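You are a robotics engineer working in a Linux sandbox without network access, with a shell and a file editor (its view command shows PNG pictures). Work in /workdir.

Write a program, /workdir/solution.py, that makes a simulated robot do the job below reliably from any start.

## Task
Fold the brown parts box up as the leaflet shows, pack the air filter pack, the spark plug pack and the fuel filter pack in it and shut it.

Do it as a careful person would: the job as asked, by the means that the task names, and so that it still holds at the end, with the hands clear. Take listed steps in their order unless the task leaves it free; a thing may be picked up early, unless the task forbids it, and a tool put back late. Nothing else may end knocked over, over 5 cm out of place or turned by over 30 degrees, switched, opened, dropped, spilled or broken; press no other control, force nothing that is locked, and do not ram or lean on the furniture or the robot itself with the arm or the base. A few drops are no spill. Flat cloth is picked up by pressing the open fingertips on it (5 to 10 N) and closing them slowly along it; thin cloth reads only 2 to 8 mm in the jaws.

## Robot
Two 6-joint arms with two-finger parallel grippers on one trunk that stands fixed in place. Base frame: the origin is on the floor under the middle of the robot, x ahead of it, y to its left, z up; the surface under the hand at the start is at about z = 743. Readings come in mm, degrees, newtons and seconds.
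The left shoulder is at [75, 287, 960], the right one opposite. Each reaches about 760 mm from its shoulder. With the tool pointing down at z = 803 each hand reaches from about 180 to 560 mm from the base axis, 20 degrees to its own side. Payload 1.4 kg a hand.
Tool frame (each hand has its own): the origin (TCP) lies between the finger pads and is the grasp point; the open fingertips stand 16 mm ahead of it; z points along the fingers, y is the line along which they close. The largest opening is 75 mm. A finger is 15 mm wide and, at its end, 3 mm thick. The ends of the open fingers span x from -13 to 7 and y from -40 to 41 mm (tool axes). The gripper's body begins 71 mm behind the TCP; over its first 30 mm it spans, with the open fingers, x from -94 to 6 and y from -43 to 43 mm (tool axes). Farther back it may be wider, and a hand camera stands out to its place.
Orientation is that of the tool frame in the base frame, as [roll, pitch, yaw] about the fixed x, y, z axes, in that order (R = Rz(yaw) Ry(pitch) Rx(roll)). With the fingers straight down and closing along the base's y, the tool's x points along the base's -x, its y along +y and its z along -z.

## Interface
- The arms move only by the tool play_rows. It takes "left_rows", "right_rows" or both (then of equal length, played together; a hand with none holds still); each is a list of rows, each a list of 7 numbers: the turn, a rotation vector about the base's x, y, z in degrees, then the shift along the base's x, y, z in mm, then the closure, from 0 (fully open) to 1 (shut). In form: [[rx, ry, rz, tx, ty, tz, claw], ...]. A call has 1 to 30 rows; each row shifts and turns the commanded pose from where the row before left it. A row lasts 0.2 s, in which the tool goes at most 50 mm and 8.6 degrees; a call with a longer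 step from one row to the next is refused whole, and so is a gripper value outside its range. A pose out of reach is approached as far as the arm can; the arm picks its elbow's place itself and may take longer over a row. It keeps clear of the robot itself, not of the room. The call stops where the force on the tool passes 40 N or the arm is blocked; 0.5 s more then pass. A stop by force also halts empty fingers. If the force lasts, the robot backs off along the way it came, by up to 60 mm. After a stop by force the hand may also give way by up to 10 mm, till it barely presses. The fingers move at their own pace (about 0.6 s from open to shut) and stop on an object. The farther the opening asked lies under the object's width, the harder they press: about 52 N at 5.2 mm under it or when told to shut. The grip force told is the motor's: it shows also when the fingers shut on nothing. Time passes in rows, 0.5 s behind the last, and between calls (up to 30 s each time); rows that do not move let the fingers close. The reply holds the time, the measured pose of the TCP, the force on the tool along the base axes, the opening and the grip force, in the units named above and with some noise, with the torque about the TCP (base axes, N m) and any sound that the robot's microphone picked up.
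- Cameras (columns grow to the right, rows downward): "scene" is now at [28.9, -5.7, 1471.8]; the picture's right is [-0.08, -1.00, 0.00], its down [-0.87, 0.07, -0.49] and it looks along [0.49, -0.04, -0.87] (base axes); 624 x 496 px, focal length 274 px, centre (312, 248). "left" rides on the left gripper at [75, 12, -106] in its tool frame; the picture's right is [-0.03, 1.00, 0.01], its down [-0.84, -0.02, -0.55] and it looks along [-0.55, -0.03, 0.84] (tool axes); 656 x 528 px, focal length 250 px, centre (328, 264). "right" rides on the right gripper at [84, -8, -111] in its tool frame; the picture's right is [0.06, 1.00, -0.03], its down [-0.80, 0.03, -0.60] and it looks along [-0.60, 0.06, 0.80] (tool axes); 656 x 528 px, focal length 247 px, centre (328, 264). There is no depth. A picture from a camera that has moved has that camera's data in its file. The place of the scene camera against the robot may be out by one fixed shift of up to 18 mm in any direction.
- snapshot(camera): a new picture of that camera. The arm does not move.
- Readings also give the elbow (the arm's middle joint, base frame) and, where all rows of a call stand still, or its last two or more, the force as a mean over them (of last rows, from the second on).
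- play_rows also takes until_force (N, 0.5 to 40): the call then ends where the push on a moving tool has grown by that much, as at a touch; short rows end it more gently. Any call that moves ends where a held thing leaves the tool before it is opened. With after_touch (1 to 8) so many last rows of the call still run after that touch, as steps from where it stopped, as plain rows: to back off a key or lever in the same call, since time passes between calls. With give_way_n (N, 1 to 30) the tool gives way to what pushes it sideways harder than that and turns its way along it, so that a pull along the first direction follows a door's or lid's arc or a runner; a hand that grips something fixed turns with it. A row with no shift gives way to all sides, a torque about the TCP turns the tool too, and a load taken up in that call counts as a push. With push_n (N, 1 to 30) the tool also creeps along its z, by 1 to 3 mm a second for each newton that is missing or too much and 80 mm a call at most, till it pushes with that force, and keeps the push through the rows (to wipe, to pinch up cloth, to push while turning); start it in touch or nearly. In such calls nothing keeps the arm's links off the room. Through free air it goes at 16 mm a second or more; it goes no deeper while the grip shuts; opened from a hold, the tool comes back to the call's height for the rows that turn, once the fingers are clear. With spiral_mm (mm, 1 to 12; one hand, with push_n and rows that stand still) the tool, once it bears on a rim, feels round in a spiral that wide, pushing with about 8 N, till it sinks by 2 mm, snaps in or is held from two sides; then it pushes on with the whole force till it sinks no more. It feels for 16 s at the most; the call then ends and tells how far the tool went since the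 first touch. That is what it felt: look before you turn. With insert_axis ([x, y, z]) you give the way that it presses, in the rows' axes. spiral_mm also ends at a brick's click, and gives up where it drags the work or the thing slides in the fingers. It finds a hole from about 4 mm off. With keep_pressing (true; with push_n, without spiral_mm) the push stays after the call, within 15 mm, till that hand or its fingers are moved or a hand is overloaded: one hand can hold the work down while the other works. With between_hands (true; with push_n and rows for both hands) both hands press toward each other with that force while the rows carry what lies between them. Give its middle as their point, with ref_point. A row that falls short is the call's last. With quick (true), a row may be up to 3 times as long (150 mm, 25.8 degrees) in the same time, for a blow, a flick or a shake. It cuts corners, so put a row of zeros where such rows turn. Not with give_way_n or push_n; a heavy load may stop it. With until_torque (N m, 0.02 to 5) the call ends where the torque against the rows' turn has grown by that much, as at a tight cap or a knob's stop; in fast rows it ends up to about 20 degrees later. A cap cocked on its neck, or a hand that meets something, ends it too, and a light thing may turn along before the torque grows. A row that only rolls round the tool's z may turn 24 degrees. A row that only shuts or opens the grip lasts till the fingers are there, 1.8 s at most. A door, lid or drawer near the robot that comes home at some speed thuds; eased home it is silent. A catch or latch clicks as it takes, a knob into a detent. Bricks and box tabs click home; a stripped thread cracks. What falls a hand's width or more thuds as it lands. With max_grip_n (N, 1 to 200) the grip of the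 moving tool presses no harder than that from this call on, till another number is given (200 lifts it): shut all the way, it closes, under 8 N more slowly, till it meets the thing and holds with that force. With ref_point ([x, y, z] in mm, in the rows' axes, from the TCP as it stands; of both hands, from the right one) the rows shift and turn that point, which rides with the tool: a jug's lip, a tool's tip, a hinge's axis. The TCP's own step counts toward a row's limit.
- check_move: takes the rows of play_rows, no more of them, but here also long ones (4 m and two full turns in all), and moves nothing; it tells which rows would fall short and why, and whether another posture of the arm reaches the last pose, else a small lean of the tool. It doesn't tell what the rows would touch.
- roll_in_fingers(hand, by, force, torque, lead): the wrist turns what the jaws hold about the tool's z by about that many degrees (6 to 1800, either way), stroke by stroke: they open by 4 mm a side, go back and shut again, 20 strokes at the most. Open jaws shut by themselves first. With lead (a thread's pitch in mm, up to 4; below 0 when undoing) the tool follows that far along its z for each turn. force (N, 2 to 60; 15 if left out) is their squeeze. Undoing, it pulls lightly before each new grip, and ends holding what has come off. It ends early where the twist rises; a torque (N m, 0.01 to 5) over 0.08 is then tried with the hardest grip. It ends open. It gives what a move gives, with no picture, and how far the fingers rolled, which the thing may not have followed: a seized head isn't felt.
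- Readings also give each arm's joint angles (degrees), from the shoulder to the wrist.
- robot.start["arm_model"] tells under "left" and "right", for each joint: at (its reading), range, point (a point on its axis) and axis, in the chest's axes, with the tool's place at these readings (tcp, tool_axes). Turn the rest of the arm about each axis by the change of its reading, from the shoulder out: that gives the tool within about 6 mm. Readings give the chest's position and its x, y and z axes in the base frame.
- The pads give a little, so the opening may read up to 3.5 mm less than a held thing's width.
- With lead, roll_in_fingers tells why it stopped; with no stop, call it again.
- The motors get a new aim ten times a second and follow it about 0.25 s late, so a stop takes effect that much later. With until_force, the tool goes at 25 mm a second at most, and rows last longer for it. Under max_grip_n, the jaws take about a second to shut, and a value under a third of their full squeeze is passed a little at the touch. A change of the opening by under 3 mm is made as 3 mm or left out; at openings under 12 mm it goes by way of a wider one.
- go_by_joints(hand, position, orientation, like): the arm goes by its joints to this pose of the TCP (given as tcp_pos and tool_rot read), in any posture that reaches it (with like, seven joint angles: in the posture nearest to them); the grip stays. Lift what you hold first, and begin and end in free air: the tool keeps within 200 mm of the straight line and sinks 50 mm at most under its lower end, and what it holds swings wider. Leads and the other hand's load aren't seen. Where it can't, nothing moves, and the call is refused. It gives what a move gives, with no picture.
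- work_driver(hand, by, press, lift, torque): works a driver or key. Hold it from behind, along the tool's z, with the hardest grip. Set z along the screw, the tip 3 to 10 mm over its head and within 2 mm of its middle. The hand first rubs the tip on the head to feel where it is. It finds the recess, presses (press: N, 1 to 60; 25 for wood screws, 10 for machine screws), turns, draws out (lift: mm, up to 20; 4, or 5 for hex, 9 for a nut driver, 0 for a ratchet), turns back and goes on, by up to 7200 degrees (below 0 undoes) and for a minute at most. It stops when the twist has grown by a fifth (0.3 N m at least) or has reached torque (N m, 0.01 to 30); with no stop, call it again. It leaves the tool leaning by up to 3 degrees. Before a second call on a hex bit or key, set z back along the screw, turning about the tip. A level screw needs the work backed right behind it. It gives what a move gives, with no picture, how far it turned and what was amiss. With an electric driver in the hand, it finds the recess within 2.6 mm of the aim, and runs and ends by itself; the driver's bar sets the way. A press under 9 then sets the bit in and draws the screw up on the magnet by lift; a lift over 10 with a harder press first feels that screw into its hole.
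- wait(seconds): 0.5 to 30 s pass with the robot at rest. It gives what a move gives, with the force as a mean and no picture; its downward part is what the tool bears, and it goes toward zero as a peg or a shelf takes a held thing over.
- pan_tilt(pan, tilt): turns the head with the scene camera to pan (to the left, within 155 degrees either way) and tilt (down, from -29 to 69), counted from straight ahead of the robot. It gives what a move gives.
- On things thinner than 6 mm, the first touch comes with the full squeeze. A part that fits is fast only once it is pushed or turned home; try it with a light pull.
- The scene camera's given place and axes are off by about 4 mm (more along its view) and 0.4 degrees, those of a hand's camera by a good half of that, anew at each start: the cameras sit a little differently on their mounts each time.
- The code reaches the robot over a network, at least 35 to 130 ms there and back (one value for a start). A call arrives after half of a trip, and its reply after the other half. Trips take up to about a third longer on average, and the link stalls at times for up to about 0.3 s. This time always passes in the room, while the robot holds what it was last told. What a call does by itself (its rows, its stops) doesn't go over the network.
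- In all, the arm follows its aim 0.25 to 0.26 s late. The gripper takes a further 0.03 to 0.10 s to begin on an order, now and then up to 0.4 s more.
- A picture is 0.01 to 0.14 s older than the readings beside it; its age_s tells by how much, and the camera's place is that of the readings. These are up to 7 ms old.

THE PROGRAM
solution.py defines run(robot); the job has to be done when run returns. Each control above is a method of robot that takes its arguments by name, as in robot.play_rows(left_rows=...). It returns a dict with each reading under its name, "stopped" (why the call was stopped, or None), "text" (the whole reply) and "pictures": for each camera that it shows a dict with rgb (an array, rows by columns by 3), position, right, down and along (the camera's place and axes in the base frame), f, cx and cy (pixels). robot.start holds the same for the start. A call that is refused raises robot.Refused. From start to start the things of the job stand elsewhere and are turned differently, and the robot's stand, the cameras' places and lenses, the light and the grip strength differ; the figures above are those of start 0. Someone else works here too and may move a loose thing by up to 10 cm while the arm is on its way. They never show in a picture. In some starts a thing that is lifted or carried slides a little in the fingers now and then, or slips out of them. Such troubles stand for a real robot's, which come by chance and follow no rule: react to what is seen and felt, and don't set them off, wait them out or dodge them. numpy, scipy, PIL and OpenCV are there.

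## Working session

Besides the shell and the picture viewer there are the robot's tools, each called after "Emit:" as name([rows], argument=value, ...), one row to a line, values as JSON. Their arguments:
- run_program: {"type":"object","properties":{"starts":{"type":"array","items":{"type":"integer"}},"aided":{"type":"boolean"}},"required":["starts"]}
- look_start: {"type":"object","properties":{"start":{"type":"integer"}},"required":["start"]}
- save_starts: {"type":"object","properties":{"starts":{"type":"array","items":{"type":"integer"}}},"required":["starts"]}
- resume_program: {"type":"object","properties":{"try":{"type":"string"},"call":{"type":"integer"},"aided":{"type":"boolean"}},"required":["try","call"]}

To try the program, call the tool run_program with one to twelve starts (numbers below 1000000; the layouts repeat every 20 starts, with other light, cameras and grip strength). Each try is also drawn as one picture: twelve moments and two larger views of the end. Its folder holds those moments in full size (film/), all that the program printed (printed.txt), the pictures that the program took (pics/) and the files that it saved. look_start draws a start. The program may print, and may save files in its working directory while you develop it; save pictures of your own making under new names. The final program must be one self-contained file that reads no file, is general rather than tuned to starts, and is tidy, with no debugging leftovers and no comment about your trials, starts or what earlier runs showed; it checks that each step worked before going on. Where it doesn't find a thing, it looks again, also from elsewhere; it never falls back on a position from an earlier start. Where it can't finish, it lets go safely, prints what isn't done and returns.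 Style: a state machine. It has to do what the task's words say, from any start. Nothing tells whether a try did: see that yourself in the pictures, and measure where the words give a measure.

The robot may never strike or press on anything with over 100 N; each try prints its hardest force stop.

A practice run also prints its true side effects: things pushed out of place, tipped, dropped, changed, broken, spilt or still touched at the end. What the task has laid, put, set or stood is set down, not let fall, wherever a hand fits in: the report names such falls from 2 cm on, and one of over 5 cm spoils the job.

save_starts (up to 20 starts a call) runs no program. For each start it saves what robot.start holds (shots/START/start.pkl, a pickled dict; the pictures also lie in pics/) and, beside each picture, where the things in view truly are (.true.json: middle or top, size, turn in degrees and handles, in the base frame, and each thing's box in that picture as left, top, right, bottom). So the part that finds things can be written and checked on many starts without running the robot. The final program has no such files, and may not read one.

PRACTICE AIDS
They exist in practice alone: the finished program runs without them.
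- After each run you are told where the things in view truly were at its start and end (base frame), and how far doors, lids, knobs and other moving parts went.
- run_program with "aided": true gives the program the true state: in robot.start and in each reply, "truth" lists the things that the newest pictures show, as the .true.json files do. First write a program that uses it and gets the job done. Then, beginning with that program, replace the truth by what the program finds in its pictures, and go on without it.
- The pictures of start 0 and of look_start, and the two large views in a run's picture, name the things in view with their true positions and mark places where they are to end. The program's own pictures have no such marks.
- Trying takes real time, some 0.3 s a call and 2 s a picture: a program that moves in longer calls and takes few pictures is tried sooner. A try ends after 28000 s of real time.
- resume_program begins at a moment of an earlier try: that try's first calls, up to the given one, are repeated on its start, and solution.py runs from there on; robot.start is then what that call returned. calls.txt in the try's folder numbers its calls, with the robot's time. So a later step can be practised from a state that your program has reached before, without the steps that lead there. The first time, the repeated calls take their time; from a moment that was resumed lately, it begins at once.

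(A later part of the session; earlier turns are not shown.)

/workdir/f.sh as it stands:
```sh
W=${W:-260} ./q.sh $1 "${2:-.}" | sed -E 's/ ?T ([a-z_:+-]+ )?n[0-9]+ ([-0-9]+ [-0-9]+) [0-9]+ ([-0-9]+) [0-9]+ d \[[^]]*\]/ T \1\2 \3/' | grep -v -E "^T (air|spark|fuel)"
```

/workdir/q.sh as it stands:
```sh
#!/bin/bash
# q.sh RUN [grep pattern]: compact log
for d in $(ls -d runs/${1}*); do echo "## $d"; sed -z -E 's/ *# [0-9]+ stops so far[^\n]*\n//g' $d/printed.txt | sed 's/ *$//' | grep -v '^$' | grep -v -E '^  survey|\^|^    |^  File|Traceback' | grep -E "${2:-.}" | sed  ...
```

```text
truly, at the end (base frame, mm): brown parts box wall top middle [401.0, -144.0, 785.0], turned to 87.7 degrees (shut 90.0, open 0.0); brown parts box front wall middle [401.0, -148.0, 759.0], turned to 89.5 degrees (shut 90.0, open 0.0); brown parts box inner wall middle [401.0, -140.0, 759.0], turned to 91.6 degrees (shut 90.0, open 0.0); brown parts box left side middle [306.0, -64.0, 759.0], turned to 89.7 degrees (shut 90.0, open 0.0); brown parts box left lid wing middle [312.0, -60.0, 761.0], turned to 95.3 degrees (shut 90.0, open 0.0); brown parts box lid middle [402.0, -59.0, 782.0], turned to 94.7 degrees (shut 90.0, open 0.0)
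truly, parts that move: brown parts box left front ear turns from 90 (shut) to 0 (open) degrees: -0 at the start, -23.1 to 161.1 on the way, 89.6 at the end; brown parts box inner wall turns from 90 (shut) to 0 (open) degrees: -0 at the start, -0 to 108.4 on the way, 91.6 at the end; brown parts box wall top turns from 90 (shut) to 0 (open) degrees: -0 at the start, -0.1 to 97.1 on the way, 87.7 at the end; brown parts box front wall turns from 90 (shut) to 0 (open) degrees: -0 at the start, -1.1 to 90.5 on the way, 89.5 at the end; brown parts box left side turns from 90 (shut) to 0 (open) degrees: 0 at the start, 0 to 144.8 on the way, 89.7 at the end; brown parts box left back ear turns from 90 (shut) to 0 (open) degrees: 0 at the start, -23.1 to 161.5 on the way, 89.6 at the end; brown parts box left lid wing turns from 90 (shut) to 0 (open) degrees: 0 at the start, 0 to 172 on the way, 95.3 at the end; brown parts box right front ear turns from 90 (shut) to 0 (open) degrees: -0 at the start, -26.7 to 160.8 on the way, 89.6 at the end

start 91: the program ran to its end; ended at 1021 s after 755 calls; force stops 0; side effects: none; picture: runs/087_start91/film.png
truly, at the start (base frame, mm): brown parts box middle [351.0, -48.0, 742.0], turned -15.0 degrees; air filter pack middle [449.0, -318.0, 752.0], turned -47.0 degrees; brown parts box inside top [352.0, -46.0, 743.0], turned -15.0 degrees; spark plug pack middle [287.0, -309.0, 752.0], turned 77.0 degrees; fuel filter pack middle [343.0, 340.0, 752.0], turned 141.0 degrees; brown parts box left back ear middle [260.0, 87.0, 742.0], turned to 0.0 degrees (shut 90.0, open 0.0); brown parts box left side middle [232.0, -17.0, 742.0], turned to 0.0 degrees (shut 90.0, open 0.0); brown parts box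 inner wall middle [309.0, -210.0, 742.0], turned to -0.0 degrees (shut 90.0, open 0.0); brown parts box wall top middle [316.0, -182.0, 742.0], turned to -0.0 degrees (shut 90.0, open 0.0); brown parts box back wall middle [379.0, 57.0, 742.0], turned to -0.0 degrees (shut 90.0, open 0.0); brown parts box front wall middle [324.0, -153.0, 742.0], turned to -0.0 degrees (shut 90.0, open 0.0); brown parts box left lid wing middle [297.0, 188.0, 742.0], turned to 0.0 degrees (shut 90.0, open 0.0); brown parts box right front ear middle [443.0, -183.0, 742.0], turned to -0.0 degrees (shut 90.0, open 0.0); brown parts box left front ear middle [205.0, -121.0, 742.0], turned to -0.0 degrees (shut 90.0, open 0.0); brown parts box lid middle [405.0, 156.0, 742.0], turned to 0.0 degrees (shut 90.0, open 0.0); brown parts box right side middle [470.0, -79.0, 742.0], turned to 0.0 degrees (shut 90.0, open 0.0)
truly, at the end (base frame, mm): brown parts box wall top middle [389.0, -177.0, 795.0], turned to 88.8 degrees (shut 90.0, open 0.0); brown parts box front wall middle [389.0, -181.0, 768.0], turned to 89.5 degrees (shut 90.0, open 0.0); brown parts box inner wall middle [390.0, -173.0, 769.0], turned to 90.4 degrees (shut 90.0, open 0.0); brown parts box left side middle [299.0, -92.0, 768.0], turned to 89.7 degrees (shut 90.0, open 0.0); brown parts box left lid wing middle [307.0, -88.0, 771.0], turned to 97.5 degrees (shut 90.0, open 0.0); brown parts box lid middle [396.0, -92.0, 792.0], turned to 94.4 degrees (shut 90.0, open 0.0); brown parts box right lid wing middle [487.0, -102.0, 771.0], turned to 92.6 degrees (shut 90.0, open 0.0); brown parts box right side middle [492.0, -106.0, 768.0], turned to 89.7 degrees (shut 90.0, open 0.0); green shorts middle [402.0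, -785.0, 767.0], its own corners (two of the hem, then the upper outer ends) [[445.0, -824.0, 742.0], [442.0, -697.0, 741.0], [443.0, -756.0, 753.0], [491.0, -787.0, 742.0]], the middle of its top edge [429.0, -645.0, 774.0], 24% lying open
truly, parts that move: brown parts box left back ear turns from 90 (shut) to 0 (open) degrees: 0 at the start, -16.1 to 168 on the way, 89.5 at the end; brown parts box left side turns from 90 (shut) to 0 (open) degrees: 0 at the start, 0 to 142.2 on the way, 89.7 at the end; brown parts box inner wall turns from 90 (shut) to 0 (open) degrees: -0 at the start, -0 to 108.3 on the way, 90.4 at the end; brown parts box wall top turns from 90 (shut) to 0 (open) degrees: -0 at the start, -0.5 to 98.1 on the way, 88.8 at the end; brown parts box back wall turns from 90 (shut) to 0 (open) degrees: -0 at the start, -0.2 to 90.5 on the way, 87.8 at the end; brown parts box front wall turns from 90 (shut) to 0 (open) degrees: -0 at the start, -0.1 to 90.5 on the way, 89.5 at the end; brown parts box left lid wing turns from 90 (shut) to 0 (open) degrees: 0 at the start, 0 to 172 on the way, 97.5 at the end; brown parts box right front ear turns from 90 (shut) to 0 (open) degrees: -0 at the start, -33.1 to 160.6 on the way, 89.6 at the end

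start 92: the program ran to its end; ended at 1419 s after 957 calls; force stops 2, the hardest at 40 N; side effects: none; picture: runs/087_start92/film.png
truly, at the start (base frame, mm): brown parts box middle [380.0, -8.0, 751.0], turned 16.0 degrees; air filter pack middle [324.0, -358.0, 761.0], turned 1.0 degrees; brown parts box inside top [379.0, -6.0, 753.0], turned 16.0 degrees; spark plug pack middle [443.0, -247.0, 762.0], turned -145.0 degrees; fuel filter pack middle [264.0, 397.0, 762.0], turned -62.0 degrees; brown parts box left front ear middle [291.0, -145.0, 751.0], turned to -0.0 degrees (shut 90.0, open 0.0); brown parts box left back ear middle [232.0, 62.0, 751.0], turned to 0.0 degrees (shut 90.0, open 0.0); brown parts box back wall middle [350.0, 97.0, 751.0], turned to -0.0 degrees (shut 90.0, open 0.0); brown parts box left side middle [261.0, -41.0, 751.0], turned to 0.0 degrees (shut 90.0, open 0.0); brown parts box left lid wing middle [213.0, 168.0, 751.0], turned to 0.0 degrees (shut 90.0, open 0.0); brown parts box front wall middle [410.0, -112.0, 751.0], turned to -0.0 degrees (shut 90.0, open 0.0); brown parts box wall top middle [418.0, -140.0, 751.0], turned to -0.0 degrees (shut 90.0, open 0.0); brown parts box inner wall middle [426.0, -169.0, 751.0], turned to -0.0 degrees (shut 90.0, open 0.0); brown parts box lid middle [322.0, 196.0, 751.0], turned to 0.0 degrees (shut 90.0, open 0.0); brown parts box right back ear middle [468.0, 130.0, 751.0], turned to 0.0 degrees (shut 90.0, open 0.0); brown parts box lid flap middle [294.0, 290.0, 751.0], turned to 0.0 degrees (shut 90.0, open 0.0)
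truly, at the end (base frame, mm): spark plug pack middle [337.0, -89.0, 765.0], turned -92.0 degrees; brown parts box wall top middle [394.0, -172.0, 804.0], turned to 90.1 degrees (shut 90.0, open 0.0); brown parts box lid flap middle [395.0, -164.0, 800.0], turned to 92.1 degrees (shut 90.0, open 0.0); brown parts box front wall middle [394.0, -176.0, 778.0], turned to 89.5 degrees (shut 90.0, open 0.0); brown parts box left lid wing middle [284.0, -87.0, 816.0], turned to -6.7 degrees (shut 90.0, open 0.0); brown parts box left side middle [299.0, -92.0, 778.0], turned to 89.2 degrees (shut 90.0, open 0.0); brown parts box lid middle [396.0, -86.0, 813.0], turned to 85.8 degrees (shut 90.0, open 0.0); brown parts box right lid wing middle [487.0, -94.0, 793.0], turned to 93.9 degrees (shut 90.0, open 0.0); brown parts box right side middle [493.0, -96.0, 778.0], turned to 89.4 degrees (shut 90.0, open 0.0)
truly, parts that move: brown parts box left front ear turns from 90 (shut) to 0 (open) degrees: -0 at the start, -13.9 to 160.8 on the way, 89.6 at the end; brown parts box left back ear turns from 90 (shut) to 0 (open) degrees: 0 at the start, -13.9 to 163 on the way, 89.4 at the end; brown parts box back wall turns from 90 (shut) to 0 (open) degrees: -0 at the start, -5.1 to 90.5 on the way, 87.6 at the end; brown parts box left side turns from 90 (shut) to 0 (open) degrees: 0 at the start, 0 to 141.3 on the way, 89.2 at the end; brown parts box left lid wing turns from 90 (shut) to 0 (open) degrees: 0 at the start, -18.1 to 22.6 on the way, -6.7 at the end; brown parts box front wall turns from 90 (shut) to 0 (open) degrees: -0 at the start, -0.1 to 90.8 on the way, 89.5 at the end; brown parts box wall top turns from 90 (shut) to 0 (open) degrees: -0 at the start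, -0.1 to 97.6 on the way, 90.1 at the end; brown parts box inner wall turns from 90 (shut) to 0 (open) degrees: -0 at the start, -0 to 110 on the way, 89.2 at the end

start 93: the program ran to its end; ended at 684 s after 508 calls; force stops 1, the hardest at 40 N; side effects: none; picture: runs/087_start93/film.png
truly, at the start (base frame, mm): brown parts box middle [379.0, -185.0, 750.0], turned 25.0 degrees; air filter pack middle [286.0, -506.0, 760.0], turned -24.0 degrees; brown parts box inside top [379.0, -184.0, 751.0], turned 25.0 degrees; spark plug pack middle [498.0, 286.0, 761.0], turned 152.0 degrees; fuel filter pack middle [214.0, -420.0, 760.0], turned 94.0 degrees; brown parts box lid middle [291.0, 7.0, 750.0], turned to -0.0 degrees (shut 90.0, open 0.0); brown parts box back wall middle [334.0, -87.0, 750.0], turned to -0.0 degrees (shut 90.0, open 0.0); brown parts box left lid wing middle [188.0, -37.0, 750.0], turned to 0.0 degrees (shut 90.0, open 0.0); brown parts box left back ear middle [223.0, -139.0, 750.0], turned to 0.0 degrees (shut 90.0, open 0.0); brown parts box left side middle [268.0, -237.0, 750.0], turned to 0.0 degrees (shut 90.0, open 0.0); brown parts box lid flap middle [250.0, 96.0, 750.0], turned to 0.0 degrees (shut 90.0, open 0.0); brown parts box left front ear middle [313.0, -335.0, 750.0], turned to -0.0 degrees (shut 90.0, open 0.0); brown parts box right lid wing middle [392.0, 57.0, 750.0], turned to 0.0 degrees (shut 90.0, open 0.0); brown parts box right back ear middle [446.0, -36.0, 750.0], turned to 0.0 degrees (shut 90.0, open 0.0); brown parts box front wall middle [425.0, -284.0, 750.0], turned to -0.0 degrees (shut 90.0, open 0.0); brown parts box wall top middle [437.0, -311.0, 750.0],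 turned to -0.0 degrees (shut 90.0, open 0.0)
truly, at the end (base frame, mm): brown parts box middle [402.0, -76.0, 750.0], turned 0.0 degrees; air filter pack middle [401.0, -75.0, 763.0], turned 89.0 degrees; brown parts box inside top [402.0, -74.0, 751.0], turned 0.0 degrees; spark plug pack middle [344.0, -80.0, 764.0], turned 90.0 degrees; fuel filter pack middle [214.0, -420.0, 760.0], turned 94.0 degrees; brown parts box lid flap middle [405.0, 234.0, 750.0], turned to 0.0 degrees (shut 90.0, open 0.0); brown parts box left lid wing middle [291.0, 140.0, 750.0], turned to 0.1 degrees (shut 90.0, open 0.0); brown parts box wall top middle [401.0, -154.0, 803.0], turned to 90.0 degrees (shut 90.0, open 0.0); brown parts box front wall middle [401.0, -158.0, 777.0], turned to 89.5 degrees (shut 90.0, open 0.0); brown parts box inner wall middle [401.0, -150.0, 777.0], turned to 89.3 degrees (shut 90.0, open 0.0); brown parts box lid middle [404.0, 136.0, 750.0], turned to -0.0 degrees (shut 90.0, open 0.0); brown parts box left side middle [305.0, -75.0, 777.0], turned to 89.2 degrees (shut 90.0, open 0.0); brown parts box right lid wing middle [516.0, 138.0, 750.0], turned to 0.1 degrees (shut 90.0, open 0.0)
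truly, parts that move: brown parts box lid turns from 90 (shut) to 0 (open) degrees: -0 at the start, -0.1 to 0.4 on the way, -0 at the end; brown parts box back wall turns from 90 (shut) to 0 (open) degrees: -0 at the start, -0.5 to 0.5 on the way, 0 at the end; brown parts box left lid wing turns from 90 (shut) to 0 (open) degrees: 0 at the start, 0 to 0.1 on the way, 0.1 at the end; brown parts box left back ear turns from 90 (shut) to 0 (open) degrees: 0 at the start, -19 to 161.1 on the way, 84.2 at the end; brown parts box left side turns from 90 (shut) to 0 (open) degrees: 0 at the start, 0 to 143.3 on the way, 89.2 at the end; brown parts box lid flap turns from 90 (shut) to 0 (open) degrees: 0 at the start, 0 to 0 on the way, 0 at the end; brown parts box left front ear turns from 90 (shut) to 0 (open) degrees: -0 at the start, -19 to 158.9 on the way, 89.6 at the end; brown parts box right lid wing turns from 90 (shut) to 0 (open) degrees: 0 at the start, 0 to 0.1 on the way, 0.1 at the end

start 96: the program ran to its end; ended at 1060 s after 769 calls; force stops 0; side effects: none; picture: runs/087_start96/film.png
truly, at the start (base frame, mm): brown parts box middle [396.0, -38.0, 733.0], turned -24.0 degrees; air filter pack middle [478.0, -304.0, 742.0], turned -108.0 degrees; brown parts box inside top [396.0, -36.0, 735.0], turned -24.0 degrees; spark plug pack middle [293.0, 371.0, 744.0], turned -75.0 degrees; fuel filter pack middle [579.0, -272.0, 743.0], turned -45.0 degrees; brown parts box left back ear middle [326.0, 110.0, 733.0], turned to 0.0 degrees (shut 90.0, open 0.0); brown parts box left side middle [283.0, 12.0, 733.0], turned to 0.0 degrees (shut 90.0, open 0.0); brown parts box left lid wing middle [379.0, 204.0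, 733.0], turned to 0.0 degrees (shut 90.0, open 0.0); brown parts box back wall middle [439.0, 61.0, 733.0], turned to -0.0 degrees (shut 90.0, open 0.0); brown parts box lid middle [481.0, 156.0, 733.0], turned to 0.0 degrees (shut 90.0, open 0.0); brown parts box left front ear middle [240.0, -87.0, 733.0], turned to -0.0 degrees (shut 90.0, open 0.0); brown parts box front wall middle [352.0, -137.0, 733.0], turned to -0.0 degrees (shut 90.0, open 0.0); brown parts box lid flap middle [520.0, 246.0, 733.0], turned to 0.0 degrees (shut 90.0, open 0.0); brown parts box right back ear middle [552.0, 11.0, 733.0], turned to 0.0 degrees (shut 90.0, open 0.0); brown parts box right lid wing middle [585.0, 114.0, 733.0], turned to 0.0 degrees (shut 90.0, open 0.0); brown parts box wall top middle [340.0, -164.0, 733.0], turned to -0.0 degrees (shut 90.0, open 0.0)
truly, at the end (base frame, mm): brown parts box wall top middle [379.0, -167.0, 787.0], turned to 88.8 degrees (shut 90.0, open 0.0); brown parts box front wall middle [379.0, -170.0, 760.0], turned to 89.5 degrees (shut 90.0, open 0.0); brown parts box inner wall middle [379.0, -163.0, 760.0], turned to 90.4 degrees (shut 90.0, open 0.0); brown parts box left side middle [292.0, -78.0, 760.0], turned to 89.7 degrees (shut 90.0, open 0.0); brown parts box left lid wing middle [299.0, -74.0, 763.0], turned to 96.0 degrees (shut 90.0, open 0.0); brown parts box lid middle [388.0, -82.0, 783.0], turned to 94.6 degrees (shut 90.0, open 0.0); brown parts box right side middle [484.0, -99.0, 760.0], turned to 89.7 degrees (shut 90.0, open 0.0)
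truly, parts that move: brown parts box left back ear turns from 90 (shut) to 0 (open) degrees: 0 at the start, -20.7 to 166.9 on the way, 89.6 at the end; brown parts box left side turns from 90 (shut) to 0 (open) degrees: 0 at the start, 0 to 143.9 on the way, 89.7 at the end; brown parts box left lid wing turns from 90 (shut) to 0 (open) degrees: 0 at the start, 0 to 172 on the way, 96 at the end; brown parts box back wall turns from 90 (shut) to 0 (open) degrees: -0 at the start, -0.1 to 90.5 on the way, 87.8 at the end; brown parts box lid turns from 90 (shut) to 0 (open) degrees: 0 at the start, -0.8 to 94.6 on the way, 94.6 at the end; brown parts box left front ear turns from 90 (shut) to 0 (open) degrees: -0 at the start, -20.8 to 160 on the way, 89.6 at the end; brown parts box front wall turns from 90 (shut) to 0 (open) degrees: -0 at the start, -0.1 to 90.5 on the way, 89.5 at the end; brown parts box lid flap turns from 90 (shut) to 0 (open) degrees: 0 at the start, 0 to 125.3 on the way, 85.2 at the end

start 97: the program ran to its end; ended at 1062 s after 783 calls; force stops 0; side effects: none; picture: runs/087_start97/film.png
truly, at the start (base frame, mm): brown parts box middle [505.0, 17.0, 745.0], turned 53.0 degrees; air filter pack middle [387.0, -386.0, 754.0], turned 50.0 degrees; brown parts box inside top [504.0, 18.0, 747.0], turned 53.0 degrees; spark plug pack middle [574.0, -274.0, 756.0], turned 158.0 degrees; fuel filter pack middle [582.0, 317.0, 755.0], turned 85.0 degrees; brown parts box lid middle [336.0, 144.0, 745.0], turned to -0.0 degrees (shut 90.0, open 0.0); brown parts box left lid wing middle [266.0, 57.0, 745.0], turned to 0.0 degrees (shut 90.0, open 0.0); brown parts box lid flap middle [258.0, 204.0,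 745.0], turned to -0.0 degrees (shut 90.0, open 0.0); brown parts box back wall middle [418.0, 82.0, 745.0], turned to -0.0 degrees (shut 90.0, open 0.0); brown parts box left back ear middle [345.0, -16.0, 745.0], turned to 0.0 degrees (shut 90.0, open 0.0); brown parts box left side middle [431.0, -81.0, 745.0], turned to 0.0 degrees (shut 90.0, open 0.0); brown parts box right lid wing middle [401.0, 236.0, 745.0], turned to 0.0 degrees (shut 90.0, open 0.0); brown parts box right back ear middle [493.0, 180.0, 745.0], turned to 0.0 degrees (shut 90.0, open 0.0); brown parts box left front ear middle [517.0, -146.0, 745.0], turned to -0.0 degrees (shut 90.0, open 0.0); brown parts box right side middle [579.0, 116.0, 745.0], turned to -0.0 degrees (shut 90.0, open 0.0); brown parts box front wall middle [591.0, -48.0, 745.0], turned to -0.0 degrees (shut 90.0, open 0.0)
truly, at the end (base frame, mm): brown parts box wall top middle [400.0, -173.0, 798.0], turned to 89.3 degrees (shut 90.0, open 0.0); brown parts box front wall middle [400.0, -176.0, 772.0], turned to 89.5 degrees (shut 90.0, open 0.0); brown parts box inner wall middle [400.0, -169.0, 772.0], turned to 90.0 degrees (shut 90.0, open 0.0); brown parts box left side middle [306.0, -91.0, 772.0], turned to 89.7 degrees (shut 90.0, open 0.0); brown parts box left lid wing middle [311.0, -87.0, 775.0], turned to 91.7 degrees (shut 90.0, open 0.0); brown parts box lid middle [403.0, -87.0, 795.0], turned to 94.3 degrees (shut 90.0, open 0.0); brown parts box right lid wing middle [492.0, -92.0, 775.0], turned to 96.0 degrees (shut 90.0, open 0.0); brown parts box right side middle [499.0, -97.0, 772.0], turned to 89.7 degrees (shut 90.0, open 0.0)
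truly, parts that move: brown parts box lid turns from 90 (shut) to 0 (open) degrees: -0 at the start, -1 to 94.3 on the way, 94.3 at the end; brown parts box left lid wing turns from 90 (shut) to 0 (open) degrees: 0 at the start, 0 to 172 on the way, 91.7 at the end; brown parts box lid flap turns from 90 (shut) to 0 (open) degrees: -0 at the start, -0 to 121.7 on the way, 85.5 at the end; brown parts box back wall turns from 90 (shut) to 0 (open) degrees: -0 at the start, -0.1 to 90.5 on the way, 87.8 at the end; brown parts box left back ear turns from 90 (shut) to 0 (open) degrees: 0 at the start, -24.4 to 161.1 on the way, 89.5 at the end; brown parts box left side turns from 90 (shut) to 0 (open) degrees: 0 at the start, 0 to 145.3 on the way, 89.7 at the end; brown parts box right lid wing turns from 90 (shut) to 0 (open) degrees: 0 at the start, 0 to 172 on the way, 96 at the end; brown parts box right back ear turns from 90 (shut) to 0 (open) degrees: 0 at the start, -13.5 to 159.9 on the way, 89.4 at the end
```

```bash
cd /workdir && ./f.sh 087_start92 | sed -n '/== wings/,$p' | cut -c1-220 | head -90
```

```text
== wings call 637 t 951.5
 locate left 0.94 [-0.6 3.1] {}
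 pry 0 60.9 54.3 locate left 0.9 [-2.4 0.5] {'wing+': 0}
 saw 0 T 400 -80 0 wing+=4
 pry 0 65.1 48.3 locate left 0.95 [-1.5 -0.9] {'wing+': 12}
 saw 12 T 398 -81 1 wing+=18
 locate left 0.73 [2.7 -3.9] {}
 pry 0 61.2 44.4 locate left 0.8 [-1.2 -3.1] {'wing-': 10}
 saw 10 T 397 -81 1 wing-=8
 locate left 0.79 [0.7 4.4] {}
 pry 0 64.2 45.0 locate left 0.87 [0.2 3.5] {'flap': 2}
 saw 2 T 398 -80 1 flap=7
 pry 0 63.3 45.6 locate left 0.88 [0.7 1.9] {'flap': 6}
 saw 6 T 398 -78 1
 pry 0 62.7 43.5 locate left 0.83 [-0.1 0.6] {'flap': 8}
 saw 8 T 397 -78 1
 pry 0 63.3 54.0 locate left 0.85 [0.2 -1.5] {'flap': 19}
 saw 19 T 397 -80 1 flap=20
 hold right [-3 -6.6 -8.1] [-1.1 -2.8 27.2]
 locate left 0.94 [-4.9 -1.8] {'wing+': 13}
 16/2/-2 26/2/-1 34/2/1 43/3/1 53/4/2 68/4/1 81/4/0 88/4/-0 102/4/-1 122/4/-1 138/3/1 152/3/2 160/3/1 171/3/1 172/4/-1 173/5/0 173/5/0 174/6/0 174/6/0
 T 397 -80 1 wing+=172
 locate left 0.95 [2.3 0.2] {'wing+': 101}
 T 397 -80 1 wing+=102
 locate left 0.93 [0.6 -0.4] {'wing+': 100}
 T 397 -80 1
 locate left 0.91 [0.3 0.4] {'wing+': 97}
 T 397 -80 1 wing+=98
 T fold_lid_panel:wing+ 397 -80 1 wing+=94
 hold right [-3 -2.5 -3.5] [-1.3 -2.3 26.7]
 locate left 0.72 [1.8 -6.1] {'wing-': 8}
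 21/2/1 27/1/7 65/2/-0 89/1/5 100/0/2 113/0/3 123/0/1 135/1/2 148/1/0 159/1/-1 164/1/1 167/2/2 169/4/4 170/5/4 170/6/4 171/7/5 172/8/5 172/9/5 172/9/5
 T 397 -80 1
 locate left 0.44 [0.4 4.5] {'wing-': 62}
 locate left 0.45 [1.7 3.9] {'flap': 19, 'wing-': 104}
 T 397 -80 1
 locate left 0.42 [-3.3 1.7] {'wing-': 64}
 locate left 0.47 [-5.2 1.9] {'flap': 20, 'wing-': 100}
 T 398 -80 1
 locate left 0.55 [-1.6 0.9] {'wing-': 93}
 T 398 -80 1
 T fold_lid_panel:wing- 398 -80 1
 hold right [-5.4 -6 -8.6] [-3.1 -3.2 27.6]
 locate left 0.58 [3.7 -2.5] {'flap': 12}
 24/2/-0 31/1/2 38/2/1 49/3/1 61/3/0 72/3/1 87/4/0 100/3/-1 114/3/-1 122/3/-1
 T 398 -80 1 flap=124
 T fold_lid_panel:flap 398 -79 1 flap=64
 T end 398 -79 1
== wings call 813 t 1204.4
 T end 398 -79 1
== back call 816 t 1210.7
 locate right 0.77 [1.8 -0.7] {}
 wall 8.7
 flap 12.0
 flap 2.7
 T 398 -78 1 lid=13 flap=49
 9/0/0 14/0/1 19/0/0 23/0/0 28/0/-0 33/0/-0 37/0/-0 42/0/-1 46/0/-1 51/0/0 55/0/0 60/0/-1 64/0/0 69/0/0 74/0/2 79/0/2 84/0/2 89/0/2 93/0/1
 11/2/4 17/1/6 22/1/6
 T 398 -78 1 back=90 lid=23 flap=64
 T raise_back 398 -78 1 lid=9
 locate right 0.79 [1 0.8] {}
 confirm back 23.2 5.7
 T end 398 -78 1 back=55
== shut call 857 t 1267.9
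 T 398 -82 0 back=90 lid=54
 lag [-1 15 3.6]
 T 396 -80 -1 back=85 lid=72 bear+=89 flap=117
 lag [4 5.9 -4.1]
 T 396 -79 0 lid=81
 T 397 -95 -1 flap=93
 T swing_lid 397 -96 -1 wing-=5
 judge scene {'back': 88, 'lid': 80}
 locate scene 0.73 [2.6 -19.3] {}
 T end 397 -96 -1
== press call 890 t 1311.8
 locate left 0.71 [5.1 -10 ] {'lid': 76}
 T inspect 397 -96 -1
 locate right 0.65 [-3.5 7.7] {}
 press [0.3 -66.3 58 ]
 T press_down:right 396 -94 -1 back=87 wing-=-6 lid=86
 locate left 0.76 [2.4 -5.4] {'lid': 83}
 T inspect 396 -94 -1
!! Trouble press 910 the lid does not stay down
 T clear 396 -94 -1
 judge scene {'back': 88, 'lid': 90}
 locate scene 0.55 [-3.1 14.1] {}
== press call 913 t 1348.0
 locate left 0.77 [3.2 -13.3] {'lid': 83}
 T inspect 396 -94 -1
 locate right 0.59 [-3.8 5.9] {}
```

```bash
cd /workdir && ./f.sh 087_start93 | sed -n '1,/== sides/p' | cut -c1-200 | head -50; echo ......; ./f.sh 087_start93 | sed -n '/== pack/,$p' | cut -c1-220 | head -70
```

```text
## runs/087_start93
== survey call 0 t 0.0
 blank [392 -195 742 24] 0.7857803
 tint [-7 -0.2 7.2]
 calibrate left 2 [-0.2 0.2 0 1.1 -0.4 2.2] [-0.8 -0.5 3.4 0.1 -0 -0 ] [376.8 -187.8 750.2 24.7]
 calibrate right 2 [0.2 -0.6 0.5 -2.3 -0.6 -1.2] [0 -0 2.5 -0.1 -0 -0 ] [386 -182.2 750.1 25.1]
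 seek air [292.3 -502 ] [95.2 56.6 22 ] 0.9 4
 seek spark [503.4 290.1] [86.1 25.9 24 ] 1.1 7
 seek fuel [220.7 -415.1] [65.8 32 24.5] 0.8 12
 goal [396 -85] 0.0
 T end 379 -185 25
== clear call 22 t 30.5
 sight spark [494.4 294.1] [9.8 0.4] [84.6 25.8 23.9] 0.6
 pick left (180, 0, 0)
 width 26.0 25.834055034082642
 lack -0.2 26.0
 sight spark [396.7 361.2] [22 0.4] [84.8 25.8 23.9] 0.5
 seek air [292.4 -502 ] [95.2 56.6 22 ] 0.9 4
 seek spark [406.1 357.2] [86 25.9 24 ] 0.8 8
 seek fuel [221.2 -416.4] [66 32 24.5] 0.8 12
 T end 379 -185 25
== clear call 44 t 59.2
 T end 379 -185 25
== place call 45 t 59.2
 blank [386 -180 750.1 25.1] 0.8309498
 locate scene 0.87 [-1 -2] {}
 off 105 25
 slide 1.0 [(0, 220), (0, -165)]
 hold left [-2.6 -0.1 3.3] [-3.4 0.7 19.5]
 hold right [-3.6 0.8 -2.5] [-2.5 0.4 9.2]
 slid [143.2 63.2] [-19.5 99.3] [6.2 0.3] [-2.7 5.9] [-3.4 -7.4] [-1.4 -2.4] [-4.1 -2.2 13.5] [2.6 -2.8 9.5]
 T end 389 -102 5
== place call 63 t 88.9
 blank [398 -99 750.1 5 ] 0.9652503
 locate scene 1.0 [-2.5 0.7] {}
 off 14 5
 slide 1.0 [(0, 255), (0, -165)]
 hold left [-0.9 0.7 -0.1] [-1.9 -0.1 17.5]
 hold right [-4.5 -0.6 -2.6] [-1.1 0 10.2]
 slid [24.1 12.4] [-12.7 14 ] [7.4 3.7] [-4.9 4.8] [-2.1 -1.2] [-0.4 -1.1] [-4.6 -3.3 14.5] [3.3 -3.3 10.1]
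 T end 393 -90 1
== place call 81 t 120.4
 blank [398 -87 750.1 1 ] 0.9619252
 locate scene 1.0 [1 -0.1] {}
 off 3 1
 tint [-7 -0.1 7.1]
 calibrate left 4 [-0.5 0.1 0.1 1.6 -0.5 1.8] [-1.3 -0.8 2.9 -0.2 0.2 0 ] [388 -91 752 0.6]
 calibrate right 4 [1 -0.6 0.9 -3.2 -0.2 -0.9] [0.1 0.3 2.3 0 -0.1 -0 ] [400 -81.8 749.3 2 ]
 T end 393 -90 1
== sides call 115 t 173.3
......
== pack call 419 t 560.9
 seek air [298 -499.3] [95.2 56.6 21.9] 1.0 4
 sight air [296.4 -502.8] [3.8 0.2] [92.8 55.9 21.9] 0.7
 pick right (180, 0, 0)
 width 54.3 55.943361751680634
 lack 1.5 54.3
 sight air [406.1 -65.2] [21.3 0.1] [94 56.5 21.9] 0.5
 seek spark [401.8 362.7] [86 25.9 24 ] 0.8 6
 sight spark [390.9 365.4] [11.2 0.5] [84.4 25.7 23.9] 0.6
 pick left (180, 0, 0)
 width 26.0 25.744831139140654
 lack 7.7 25.7
 sight spark [350.1 -76.8] [23.8 0.4] [85.8 25.9 24 ] 0.4
 seek fuel [225.3 -414.1] [66 32 24.5] 0.8 12
 sight fuel [222.9 -419.5] [5.9 1.4] [66.2 32.1 24.5] 0.2
 pick right (0, 0, 0)
 # 471 right hand out of reach, approached as far as the arm can: row 1 (row 1: the arm would meet the robot's body; short by 5.0 mm and 1.0 degrees)
!! Trouble pack 471 a finger has landed on the fuel box_pack move_pack pick
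 T clear 402 -76 0
 blank [410 -69 749.3 0.9] 0.74577564
 locate scene 0.85 [0.5 2.1] {}
== pack call 478 t 646.3
 seek fuel [225.3 -413.9] [66 32 24.5] 0.8 12
 sight fuel [223 -419.2] [5.8 1.7] [66.2 32.2 24.5] 0.3
 pick right (0, 0, 0)
 # 487 right hand out of reach, approached as far as the arm can: row 1 (row 1: the arm would meet the robot's body; short by 4.0 mm and 1.0 degrees)
!! Trouble pack 487 a finger has landed on the fuel box_pack move_pack pick
 T clear 402 -76 0
 blank [416 -66 749.3 2.3] 0.7469019
 locate scene 0.86 [0 -0] {}
== pack call 494 t 665.5
 seek fuel [225.4 -413.8] [66 32 24.5] 0.8 12
 sight fuel [222.9 -419.2] [5.9 2 ] [66.2 32.1 24.5] 0.3
 pick right (0, 0, 0)
 # 503 right hand out of reach, approached as far as the arm can: row 2 (row 2: the arm would meet the robot's body; short by 6.0 mm and 2.0 degrees)
!! Trouble pack 503 a finger has landed on the fuel box_pack move_pack pick
 T clear 402 -76 0
FINAL pack lid=-0 back=0 wing-=0 bear-=84 side-=89 flap=0 fear-=90 wing+=0 bear+=89 front=90 rim=90 inner=89 fear+=90 side+=89
```

```bash
cd /workdir && cat src/work.py
```

```text
# ---- The workplace ----

BENCH_Z = 742.0
SAFE = 120.0         # fingertip height over the card at which the hands travel
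PARKED = (250, 420, 970)
DRAG_FLEX = 3.0      # how far a dragged fingertip trails its readings
WORK_POSES = [(396, -85, 0)] + [(x, y, yaw) for x in range(380, 409, 4) for y in range(-125, -44, 10) for yaw in range(-6, 7, 2)]
FAR_STANDS = ((-45, (15, 10), (0, (10, 100), 170)), (-10, (25, 0), (40, (-110, 200), 120)))
NEAR_STANDS = ((-45, (15, 10), (0, (10, 100), 150)), (-90, (0, 10), (100, (-80, 80), 70)),
               (0, (10, 0), (-30, (-110, 140), 80)), (-90, (0, 25), (-100, (-30, 30), 60)))


def hand_frame(yaw=0.0, lean=(0.0, 0.0)):
    """Tool orientation: turned by yaw about the vertical, then its fingers swung toward +x and +y by lean."""
    return rot([lean[1], -lean[0], 0]) @ rz(yaw) @ DOWN


def open_finger(R, toward, opening=OPENING):
    """Tip of the open finger that lies toward this direction."""
    return np.array([3.0, np.sign(R[:, 1] @ toward) * opening / 2, 16.0])


def set_of(angle):
    """The angle to which a crease springs back from a fold."""
    return max(0.0, 0.54 * (angle - 9))


def panel_length(name):
    """How far a panel reaches from its crease."""
    _, point, away, outline = PANELS[name]
    return float(((np.array(outline) - point) @ away).max())


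class Crease:
    """Polar coordinates about a panel's crease, in the box frame."""

    def __init__(self, name, angles, along=0.0):
        parent, point, away, _ = PANELS[name]
        T = panel_poses(angles)[parent]
        self.origin = apply(T, [*(np.array(point) + along * np.abs(away[::-1])), 0])
        self.out, self.up = T[:3, :3] @ [*away, 0], T[:3, 2]

    def radial(self, angle):
        return self.out * np.cos(np.radians(angle)) + self.up * np.sin(np.radians(angle))

    def tangent(self, angle):
        return self.radial(angle + 90)

    def point(self, angle, radius, off=THICK / 2):
        """A point on the panel's outer face."""
        return self.origin + radius * self.radial(angle) - off * self.tangent(angle)

    def polar(self, p, off=THICK / 2):
        a, b = (p - self.origin) @ self.out, (p - self.origin) @ self.up
        radius = np.hypot(a, b)
        return (np.degrees(np.arctan2(b, a) + off / radius) + 90) % 360 - 90, radius


class Stance:
    """How a hand stands to a panel that it pushes with the finger lying toward the given direction."""

    def __init__(self, R, toward, radius, width=OPENING, press=0.0, lift=0.0):
        self.R, self.radius, self.width, self.press, self.lift = R, radius, width, press, lift
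        self.finger = open_finger(R, toward, width)


class Workplace:
    """The two hands at the box. The box frame has x away from the robot and y toward the lid."""

    def __init__(self, robot):
        self.rig = Rig(robot)
        self.arm = self.rig.arm
        self.scene_fix = np.zeros(6)
        self.bench, self.tint = None, USUAL_TINT
        self.box = pose([0, 0, BENCH_Z])
        self.angles = dict.fromkeys(NAMES[1:], 0.0)
        self.flip = np.eye(3)            # mirrors the tool where the box frame is a mirrored one
        self.fore, self.aft = "right", "left"

    def set_box(self, place):
        mirrored = np.cos(np.radians(place[3])) < 0
        self.box = flat_pose(place) @ np.diag([-1.0 if mirrored else 1.0, 1, 1, 1])
        self.flip = np.diag([1.0, -1.0 if mirrored else 1.0, 1.0])
        self.fore, self.aft = ("left", "right") if mirrored else ("right", "left")

    @staticmethod
    def place_of(box):
        return np.r_[box[:3, 3], np.degrees(np.arctan2(-box[0, 1], box[1, 1]))]

    def before_robot(self, x, y, yaw):
        """A box frame before the robot, with y and yaw counted toward the lid's side."""
        return np.diag([1.0, self.flip[1, 1], 1, 1]) @ flat_pose([x, y, self.box[2, 3], yaw])

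    def other(self, hand):
        return self.aft if hand == self.fore else self.fore

    def end(self, hand):
        """The way along the box's y that this hand's shoulder lies."""
        return -1 if hand == self.fore else 1

    def across(self, hand, lean_x=0.0, lean_in=0.0):
        """Orientation with the jaws across the box and the camera toward the hand's shoulder."""
        return hand_frame(-90 * self.end(hand), (lean_x, -lean_in * self.end(hand)))

    def way(self, p, R, local=TIP, push=None, claw=None, frame=None, **more):
        """A way point given in the box frame."""
        B = self.box if frame is None else frame
        A, local = B[:3, :3], self.flip @ local
        return Way(tool_at(apply(B, p), A @ R @ self.flip, local), claw, None if push is None else A @ push, local, **more)

    def tip(self, hand, local=TIP):
        return apply(inv(self.box) @ self.arm[hand].true_pose(), self.flip @ local)

    # Moving about

    def leaning(self, hand, T):
        """The pose, leaned as far as it takes to reach it."""
        arm = self.arm[hand]
        return next((P for P in arm.leans(T, TIP, 40) if arm.solve_anew(P) is not None), T)

    def rise(self, hand, height=SAFE):
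        T = self.arm[hand].goal()
        lack = self.box[2, 3] + height - apply(T, TIP)[2]
        if lack > 1:
            self.rig.move(hand, [Way(T), Way(self.leaning(hand, pose(UP * lack) @ T), exact=False)])

    def fly(self, hand, T, claw=None):
        q = self.arm[hand].solve_anew(T)
        if q is None:
            raise Trouble(f"the {hand} hand cannot reach {np.round(T[:3, 3])}")
        if not self.rig.play({hand: self.rig.joint_track(hand, q, claw)}) and self.rig.stopped:
            raise Trouble(f"the {hand} hand was stopped on its way: {self.rig.stopped}")
        self.arm[hand].trim()

    def hover(self, hand, p, R, local=TIP, claw=None, height=40.0, safe=SAFE):
        """Takes the hand up, over and down to stand above a point."""
        self.rise(hand, safe)
        self.fly(hand, self.leaning(hand, self.way([p[0], p[1], max(safe, p[2] + height)], R, local).T), claw)
        down = [self.way(p + UP * height, R, local, exact=False), Way(rows=1)]
        if self.rig.move(hand, down) and self.arm[hand].trim(8.0):
            note("trimmed", hand)
            self.rig.move(hand, down)

    def park(self, *hands, claw=None, safe=SAFE, spot=PARKED):
        tracks = {}
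        for hand in hands:
            arm = self.arm[hand]
            q = arm.solve_anew(pose(np.multiply(spot, (1, arm.side, 1)), DOWN))
            if np.abs(q - arm.q).max() > 4 or claw not in (None, arm.claw):
                self.rise(hand, safe)
                tracks[hand] = self.rig.joint_track(hand, q, claw)
        if tracks and self.rig.play(tracks):
            for hand in tracks:
                self.arm[hand].trim(10.0)

    def hold(self, hand, xy, R, force=25.0):
        """Presses the shut fingers on a flat panel."""
        p = np.array([*xy, THICK / 2])
        self.hover(hand, p, R, claw=1.0, height=45.0)
        for share in (1.0, 0.8, 0.6):
            if self.rig.move(hand, [self.way(p + UP * 6, R), self.way(p - UP * 2, R, rows=2), self.way(p, R, push=-UP * force * share)]):
                break
        note("hold", hand, self.tip(hand) - p, self.arm[hand].force)
        if not -28 < self.tip(hand)[2] < 10:
            raise Trouble("the holding finger does not rest on the card")

    def let_go(self, hand):
        """Eases a press off and lifts the hand a little."""
        T = self.arm[hand].goal()
        self.rig.move(hand, [Way(T), Way(pose(UP * 30) @ T, step=6, exact=False)])

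    def withdraw(self, hand):
        """Lets go of whatever the hand presses or pinches and takes it clear."""
        arm = self.arm[hand]
        if self.tip(hand)[2] < SAFE + 60:
            self.rig.move(hand, [Way(arm.true_pose(), exact=False), Way(claw=max(0.0, 1 - (arm.width + 20) / OPENING)), Way(rows=3)], max_grip_n=200)
            self.let_go(hand)
        self.park(hand)

    def steer(self, hand, steps, lag=np.zeros(3)):
        """Takes a fingertip through (point, orientation, fingertip, closure) steps, making up for how far it yields."""
        for p, R, local, claw in steps:
            self.rig.move(hand, [self.way(p + lag, R, local, claw=claw, step=10, rows=2)])
            lag = np.clip(lag + 0.8 * (p - self.tip(hand, local)), -15, 15)
        return lag

    # Looking

    def look(self, camera):
        view = self.rig.look(camera)
        view.fix, view.bench, view.tint = self.scene_fix, self.bench, self.tint
        for hand in set(HANDS) - {camera}:
            view.hide(self.arm[hand])
        return view

    def look_around(self):
        """Pictures of the head camera, one way after the other, and then again with the hands elsewhere."""
        for spot in (PARKED, (300, 170, 1010)):
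            self.park(*HANDS, spot=spot)
            for pan, tilt in ((0, 62), (35, 62), (-35, 62), (0, 48), (70, 62), (-70, 62)):
                self.rig.take(self.rig.robot.pan_tilt(pan=pan, tilt=tilt))
                yield self.look("scene")

    def fit(self, view, slid, loose, guess):
        """Fits the box's place, the hand's errors and the loose fold angles to a picture; gives the share that fits, and these."""
        base, start = view.arm.base_offset if view.arm else np.zeros(6), {**self.angles, **guess}

        def model(x):
            angles = {**start, **{n: start[n] + d for n, d in zip(loose, x[9:])}}
            return self.box @ pose([x[0], x[1], 0], rz(x[2])), base + x[3:9], angles

        def poses(x):
            box, offset, angles = model(x)
            return inv(view.camera(offset)) @ box @ stacked_poses(angles)

        sigma = np.r_[slid, slid, slid / 2.5, 2 * WANDER_SIGMA, [8.0] * len(loose)]
        x = np.zeros(len(sigma))
        for reach in ((24, 16, 10, 5, 3) if view.arm else (9, 6, 4, 3, 3))[0 if slid > 4 else 2:]:
            matches, sought = match_edges(view, poses(x), reach)
            x, e = gauss_newton(lambda x: misses(view, poses(x), matches), x, 0, sigma, max(0.6, reach / 5))
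        return (np.abs(e) < 1.2).sum() / max(sought, 40), *model(x)

    def locate(self, view, slid=3.0, loose=(), guesses=({},)):
        """Takes over the best fit from some first guesses, if it is good; gives its share."""
        share, box, offset, angles = max((self.fit(view, slid, loose, guess) for guess in guesses), key=lambda fit: fit[0])
        note("locate", view.name, round(share, 2), (inv(self.box) @ box)[:2, 3], {n: round(angles[n]) for n in loose})
        if share > 0.45:
            self.box, self.angles = box, angles
            if view.arm:
                view.arm.offset = offset
        return share

    def sight_box(self, hand, slid=3.0, loose=(), guesses=({},)):
        """Makes sure of the box's place just before a hand works on it; gives the picture."""
        view, unsure = self.look(hand), [name for name, angle in self.angles.items() if 0 < angle < 45 or name in loose]
        share = self.locate(view, slid, loose, guesses)
        if share < 0.55 and max(share, self.locate(view, 8.0, unsure, guesses)) < 0.35:
            raise Trouble("the box is not where it was")
        return view

    def sight_panel(self, hand, name):
        """The same, together with the angle of a panel that may or may not have stayed up."""
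        self.sight_box(hand, 5.0, [name], [{name: 2.0}, {name: max(20.0, self.angles[name])}])

    def evidence(self, view, changes):
        """How well the edges of some panels show in a picture if they stand at these angles."""
        poses = inv(view.camera()) @ self.box @ stacked_poses({**self.angles, **changes})
        return edge_evidence(view, poses, [NAMES.index(name) for name in changes])

    def judge(self, view, ranges):
        """The fold angles, out of a range for each of some panels, that fit a picture best."""
        choices = [dict(zip(ranges, angles)) for angles in itertools.product(*ranges.values())]
        edges = np.array([self.evidence(view, choice) for choice in choices])
        best = choices[np.argmax(0.15 * edges - 100 * region_costs(view, self.box, [{**self.angles, **choice} for choice in choices]))]
        note("judge", view.name, best)
        return best

    def confirm(self, hand, name):
        """Looks, if need be a second time from elsewhere, whether a panel has stayed where it was folded to."""
        angles = np.arange(-45.0 * ("ear" in name), 121, 5)
        off = angles - self.angles[name]
        for again in (False, True):
            if again:
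                self.rise(hand, SAFE + 60)
            view = self.sight_box(hand, loose=[PANELS[name][0]] * ("ear" in name))
            edges = np.array([self.evidence(view, {name: angle}) for angle in angles])
            note("confirm", name, round(edges[abs(off - 4) <= 17].max(), 1), round(edges[off < -35].max(), 1))
            if edges[abs(off - 4) <= 17].max() > edges[off < -35].max() / 2 - 1.5:
                return
        self.angles[name] = angles[edges.argmax()]
        raise Trouble(f"the panel {name} stands at {self.angles[name]:.0f} degrees")

    def find_box(self):
        """Finds the box with the head camera; gives the picture."""
        known, folded = self.place_of(self.box), any(self.angles.values())

        def fitting(place):
            self.set_box(place)
            return self.fit(view, 7.0, (), {})[0]

        for view in self.look_around():
            found, share = find_blank(view, known[2], self.angles, known[3], 30 if folded else 180)
            note("blank", found, share)
            self.set_box(max(known, found, key=fitting) if folded else found)
            if share > 0.25 and (self.locate(view, 7.0) > 0.45 if self.bench else Survey(self.arm, found, self.scene_fix).add(view)):
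                return view
            self.set_box(known)
        raise Trouble("the box is not to be seen")

    def calibrate(self, view, frame, stands):
        """Finds the hands' and cameras' errors from pictures of the flat blank, beginning with the head camera's."""
        survey = Survey(self.arm, self.place_of(self.box), self.scene_fix)
        survey.add(view)
        self.tint = bench_tint(view, inv(view.camera(mount=survey.scene)) @ flat_pose(survey.place) @ FLAT)
        note("tint", self.tint * 10)
        for hand in (self.aft, self.fore):
            e, seen = self.end(hand), 0
            for yaw, lean, (x, y, z) in stands:
                self.fly(hand, self.leaning(hand, self.way((x, y[e > 0], z), hand_frame(yaw * e, (lean[0], -lean[1] * e)), frame=frame).T), 0.0)
                self.rig.rest()
                seen += survey.add(self.look(hand))
            self.park(hand)
            note("calibrate", hand, seen, self.arm[hand].offset, self.arm[hand].mount, survey.place)
            if seen < len(stands) / 2:
                raise Trouble(f"the {hand} camera does not see the box where it was")
        self.scene_fix = survey.scene
        self.set_box(survey.place)

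    # Sliding the card

    def choose_work_pose(self):
        """The pose in both hands' reach at which the bench bears the box, nothing is in the way and no edge to be pried lies on the bench's edge."""
        pried = np.array([[-149.5, -20, 0], [-137.5, 235, 0], [-25, -193.5, 0], [0, 333.5, 0]])
        borne = np.array([[-80, -20, 0], [-70, 235, 0], [-15, -125, 0], [0, 265, 0]])
        swept = np.vstack([OUTLINE[::6] + 15 * OUTWARD[::6], [[130, 400, 0], [130, -270, 0], [60, 400, 0]]])

        def cost(place):
            B = self.before_robot(*place)
            return (np.linalg.norm((np.array(place) - WORK_POSES[0]) * [1, 0.3, 2]) + 1.5 * np.maximum(0, 20 - abs(self.bench.depth(apply(B, pried)) - 5)).sum()
                    + 6 * max(0, 16 - self.bench.depth(apply(B, borne)).min()) + 3 * max(0, 12 - self.bench.room(apply(B, swept)).min()))

        return self.before_robot(*min(WORK_POSES, key=cost))

    def on_the_way(self, goal, t):
        """The box frame part way to a goal, turning about the blank's middle."""
        middle = pose([0, 70, 0])
        return self.box @ middle @ between(np.eye(4), inv(self.box @ middle) @ goal @ middle, t) @ inv(middle)

    def drag_spot(self, hand, frames):
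        """A spot on the card and an orientation with which this hand can follow it through the frames."""
        level = self.before_robot(0, 0, 0)
        rows = (255, 220, 190) if hand == self.aft else (-165, -110, -45)
        places = [(x, y) for x in (0, -60, 60, -115) for y in rows if abs(x) < 90 or y > -130]
        for lean in (20, 5, -12, 32):
            for x, y in [(0, max(rows[1], -10))] if any(self.angles.values()) else places:
                R, spots = self.across(hand, lean, 15), np.array([apply(B, [x, y, THICK / 2]) for B in frames])
                ways = [self.way(apply(inv(level), p) + d, R, frame=level) for p in spots for d in ((20, -20 * self.end(hand), 0), (-25, 0, 45))]
                if self.bench.depth(spots).min() > 20 and all(self.arm[hand].solve_anew(w.T) is not None for w in ways):
                    return (x, y), self.box[:3, :3].T @ level[:3, :3] @ R
        return None

    def slide(self, goal, press):
        """Drags the card toward a new pose under pressing fingertips; the one with the shorter way presses less, or it would brake."""
        for part in (1.0, 0.5, 0.25):
            grips = {hand: self.drag_spot(hand, [self.on_the_way(goal, t * part) for t in (0, 0.5, 1)]) for hand in HANDS}
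            if all(grips.values()):
                break
        else:
            raise Trouble("the flat box lies out of reach")
        spots = {hand: np.array([*grips[hand][0], THICK / 2]) for hand in HANDS}

        def spot(hand, t):
            return apply(inv(self.box) @ self.on_the_way(goal, t * part), spots[hand])

        length = {hand: np.linalg.norm(spot(hand, 1) - spots[hand]) for hand in HANDS}
        heading = {hand: (spot(hand, 1) - spots[hand]) / max(length[hand], 8.0) for hand in HANDS}
        force = {hand: 4 + (press - 4) * length[hand] / max(length.values()) for hand in HANDS}
        drag = {hand: 0.42 * force[hand] * heading[hand] for hand in HANDS}
        note("slide", part, [g[0] for g in grips.values()])
        for hand in HANDS:
            self.hold(hand, *grips[hand], force[hand])
            spots[hand] = self.tip(hand)
        legs = int(max(length.values()) / 40) + 1
        for shares in np.split(np.linspace(0, 1, 4 * legs + 1)[1:], legs) + [(1, 1)] * 3:
            self.rig.play({hand: self.rig.track(hand, [self.way(spot(hand, t), grips[hand][1], push=drag[hand] - UP * force[hand], exact=False)
                                                       for t in shares]) for hand in HANDS})
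            for hand in HANDS:
                drag[hand] += 0.09 * (spot(hand, shares[-1]) + DRAG_FLEX * heading[hand] - self.tip(hand)) * LEVEL
                drag[hand] /= max(1.0, np.linalg.norm(drag[hand]) / (0.9 * force[hand]))
        note("slid", *[(heading[h] * length[h])[:2] for h in HANDS], *[d[:2] for d in drag.values()], *[(spot(h, 1) - self.tip(h))[:2] for h in HANDS], *[self.arm[h].force for h in HANDS])
        for hand in HANDS:
            p, R = self.tip(hand) * LEVEL + UP * THICK / 2, grips[hand][1]
            self.rig.move(hand, [self.way(p, R, push=-UP * force[hand], rows=2, exact=False), self.way(p, R), self.way(p + UP * 45, R, exact=False)])
```

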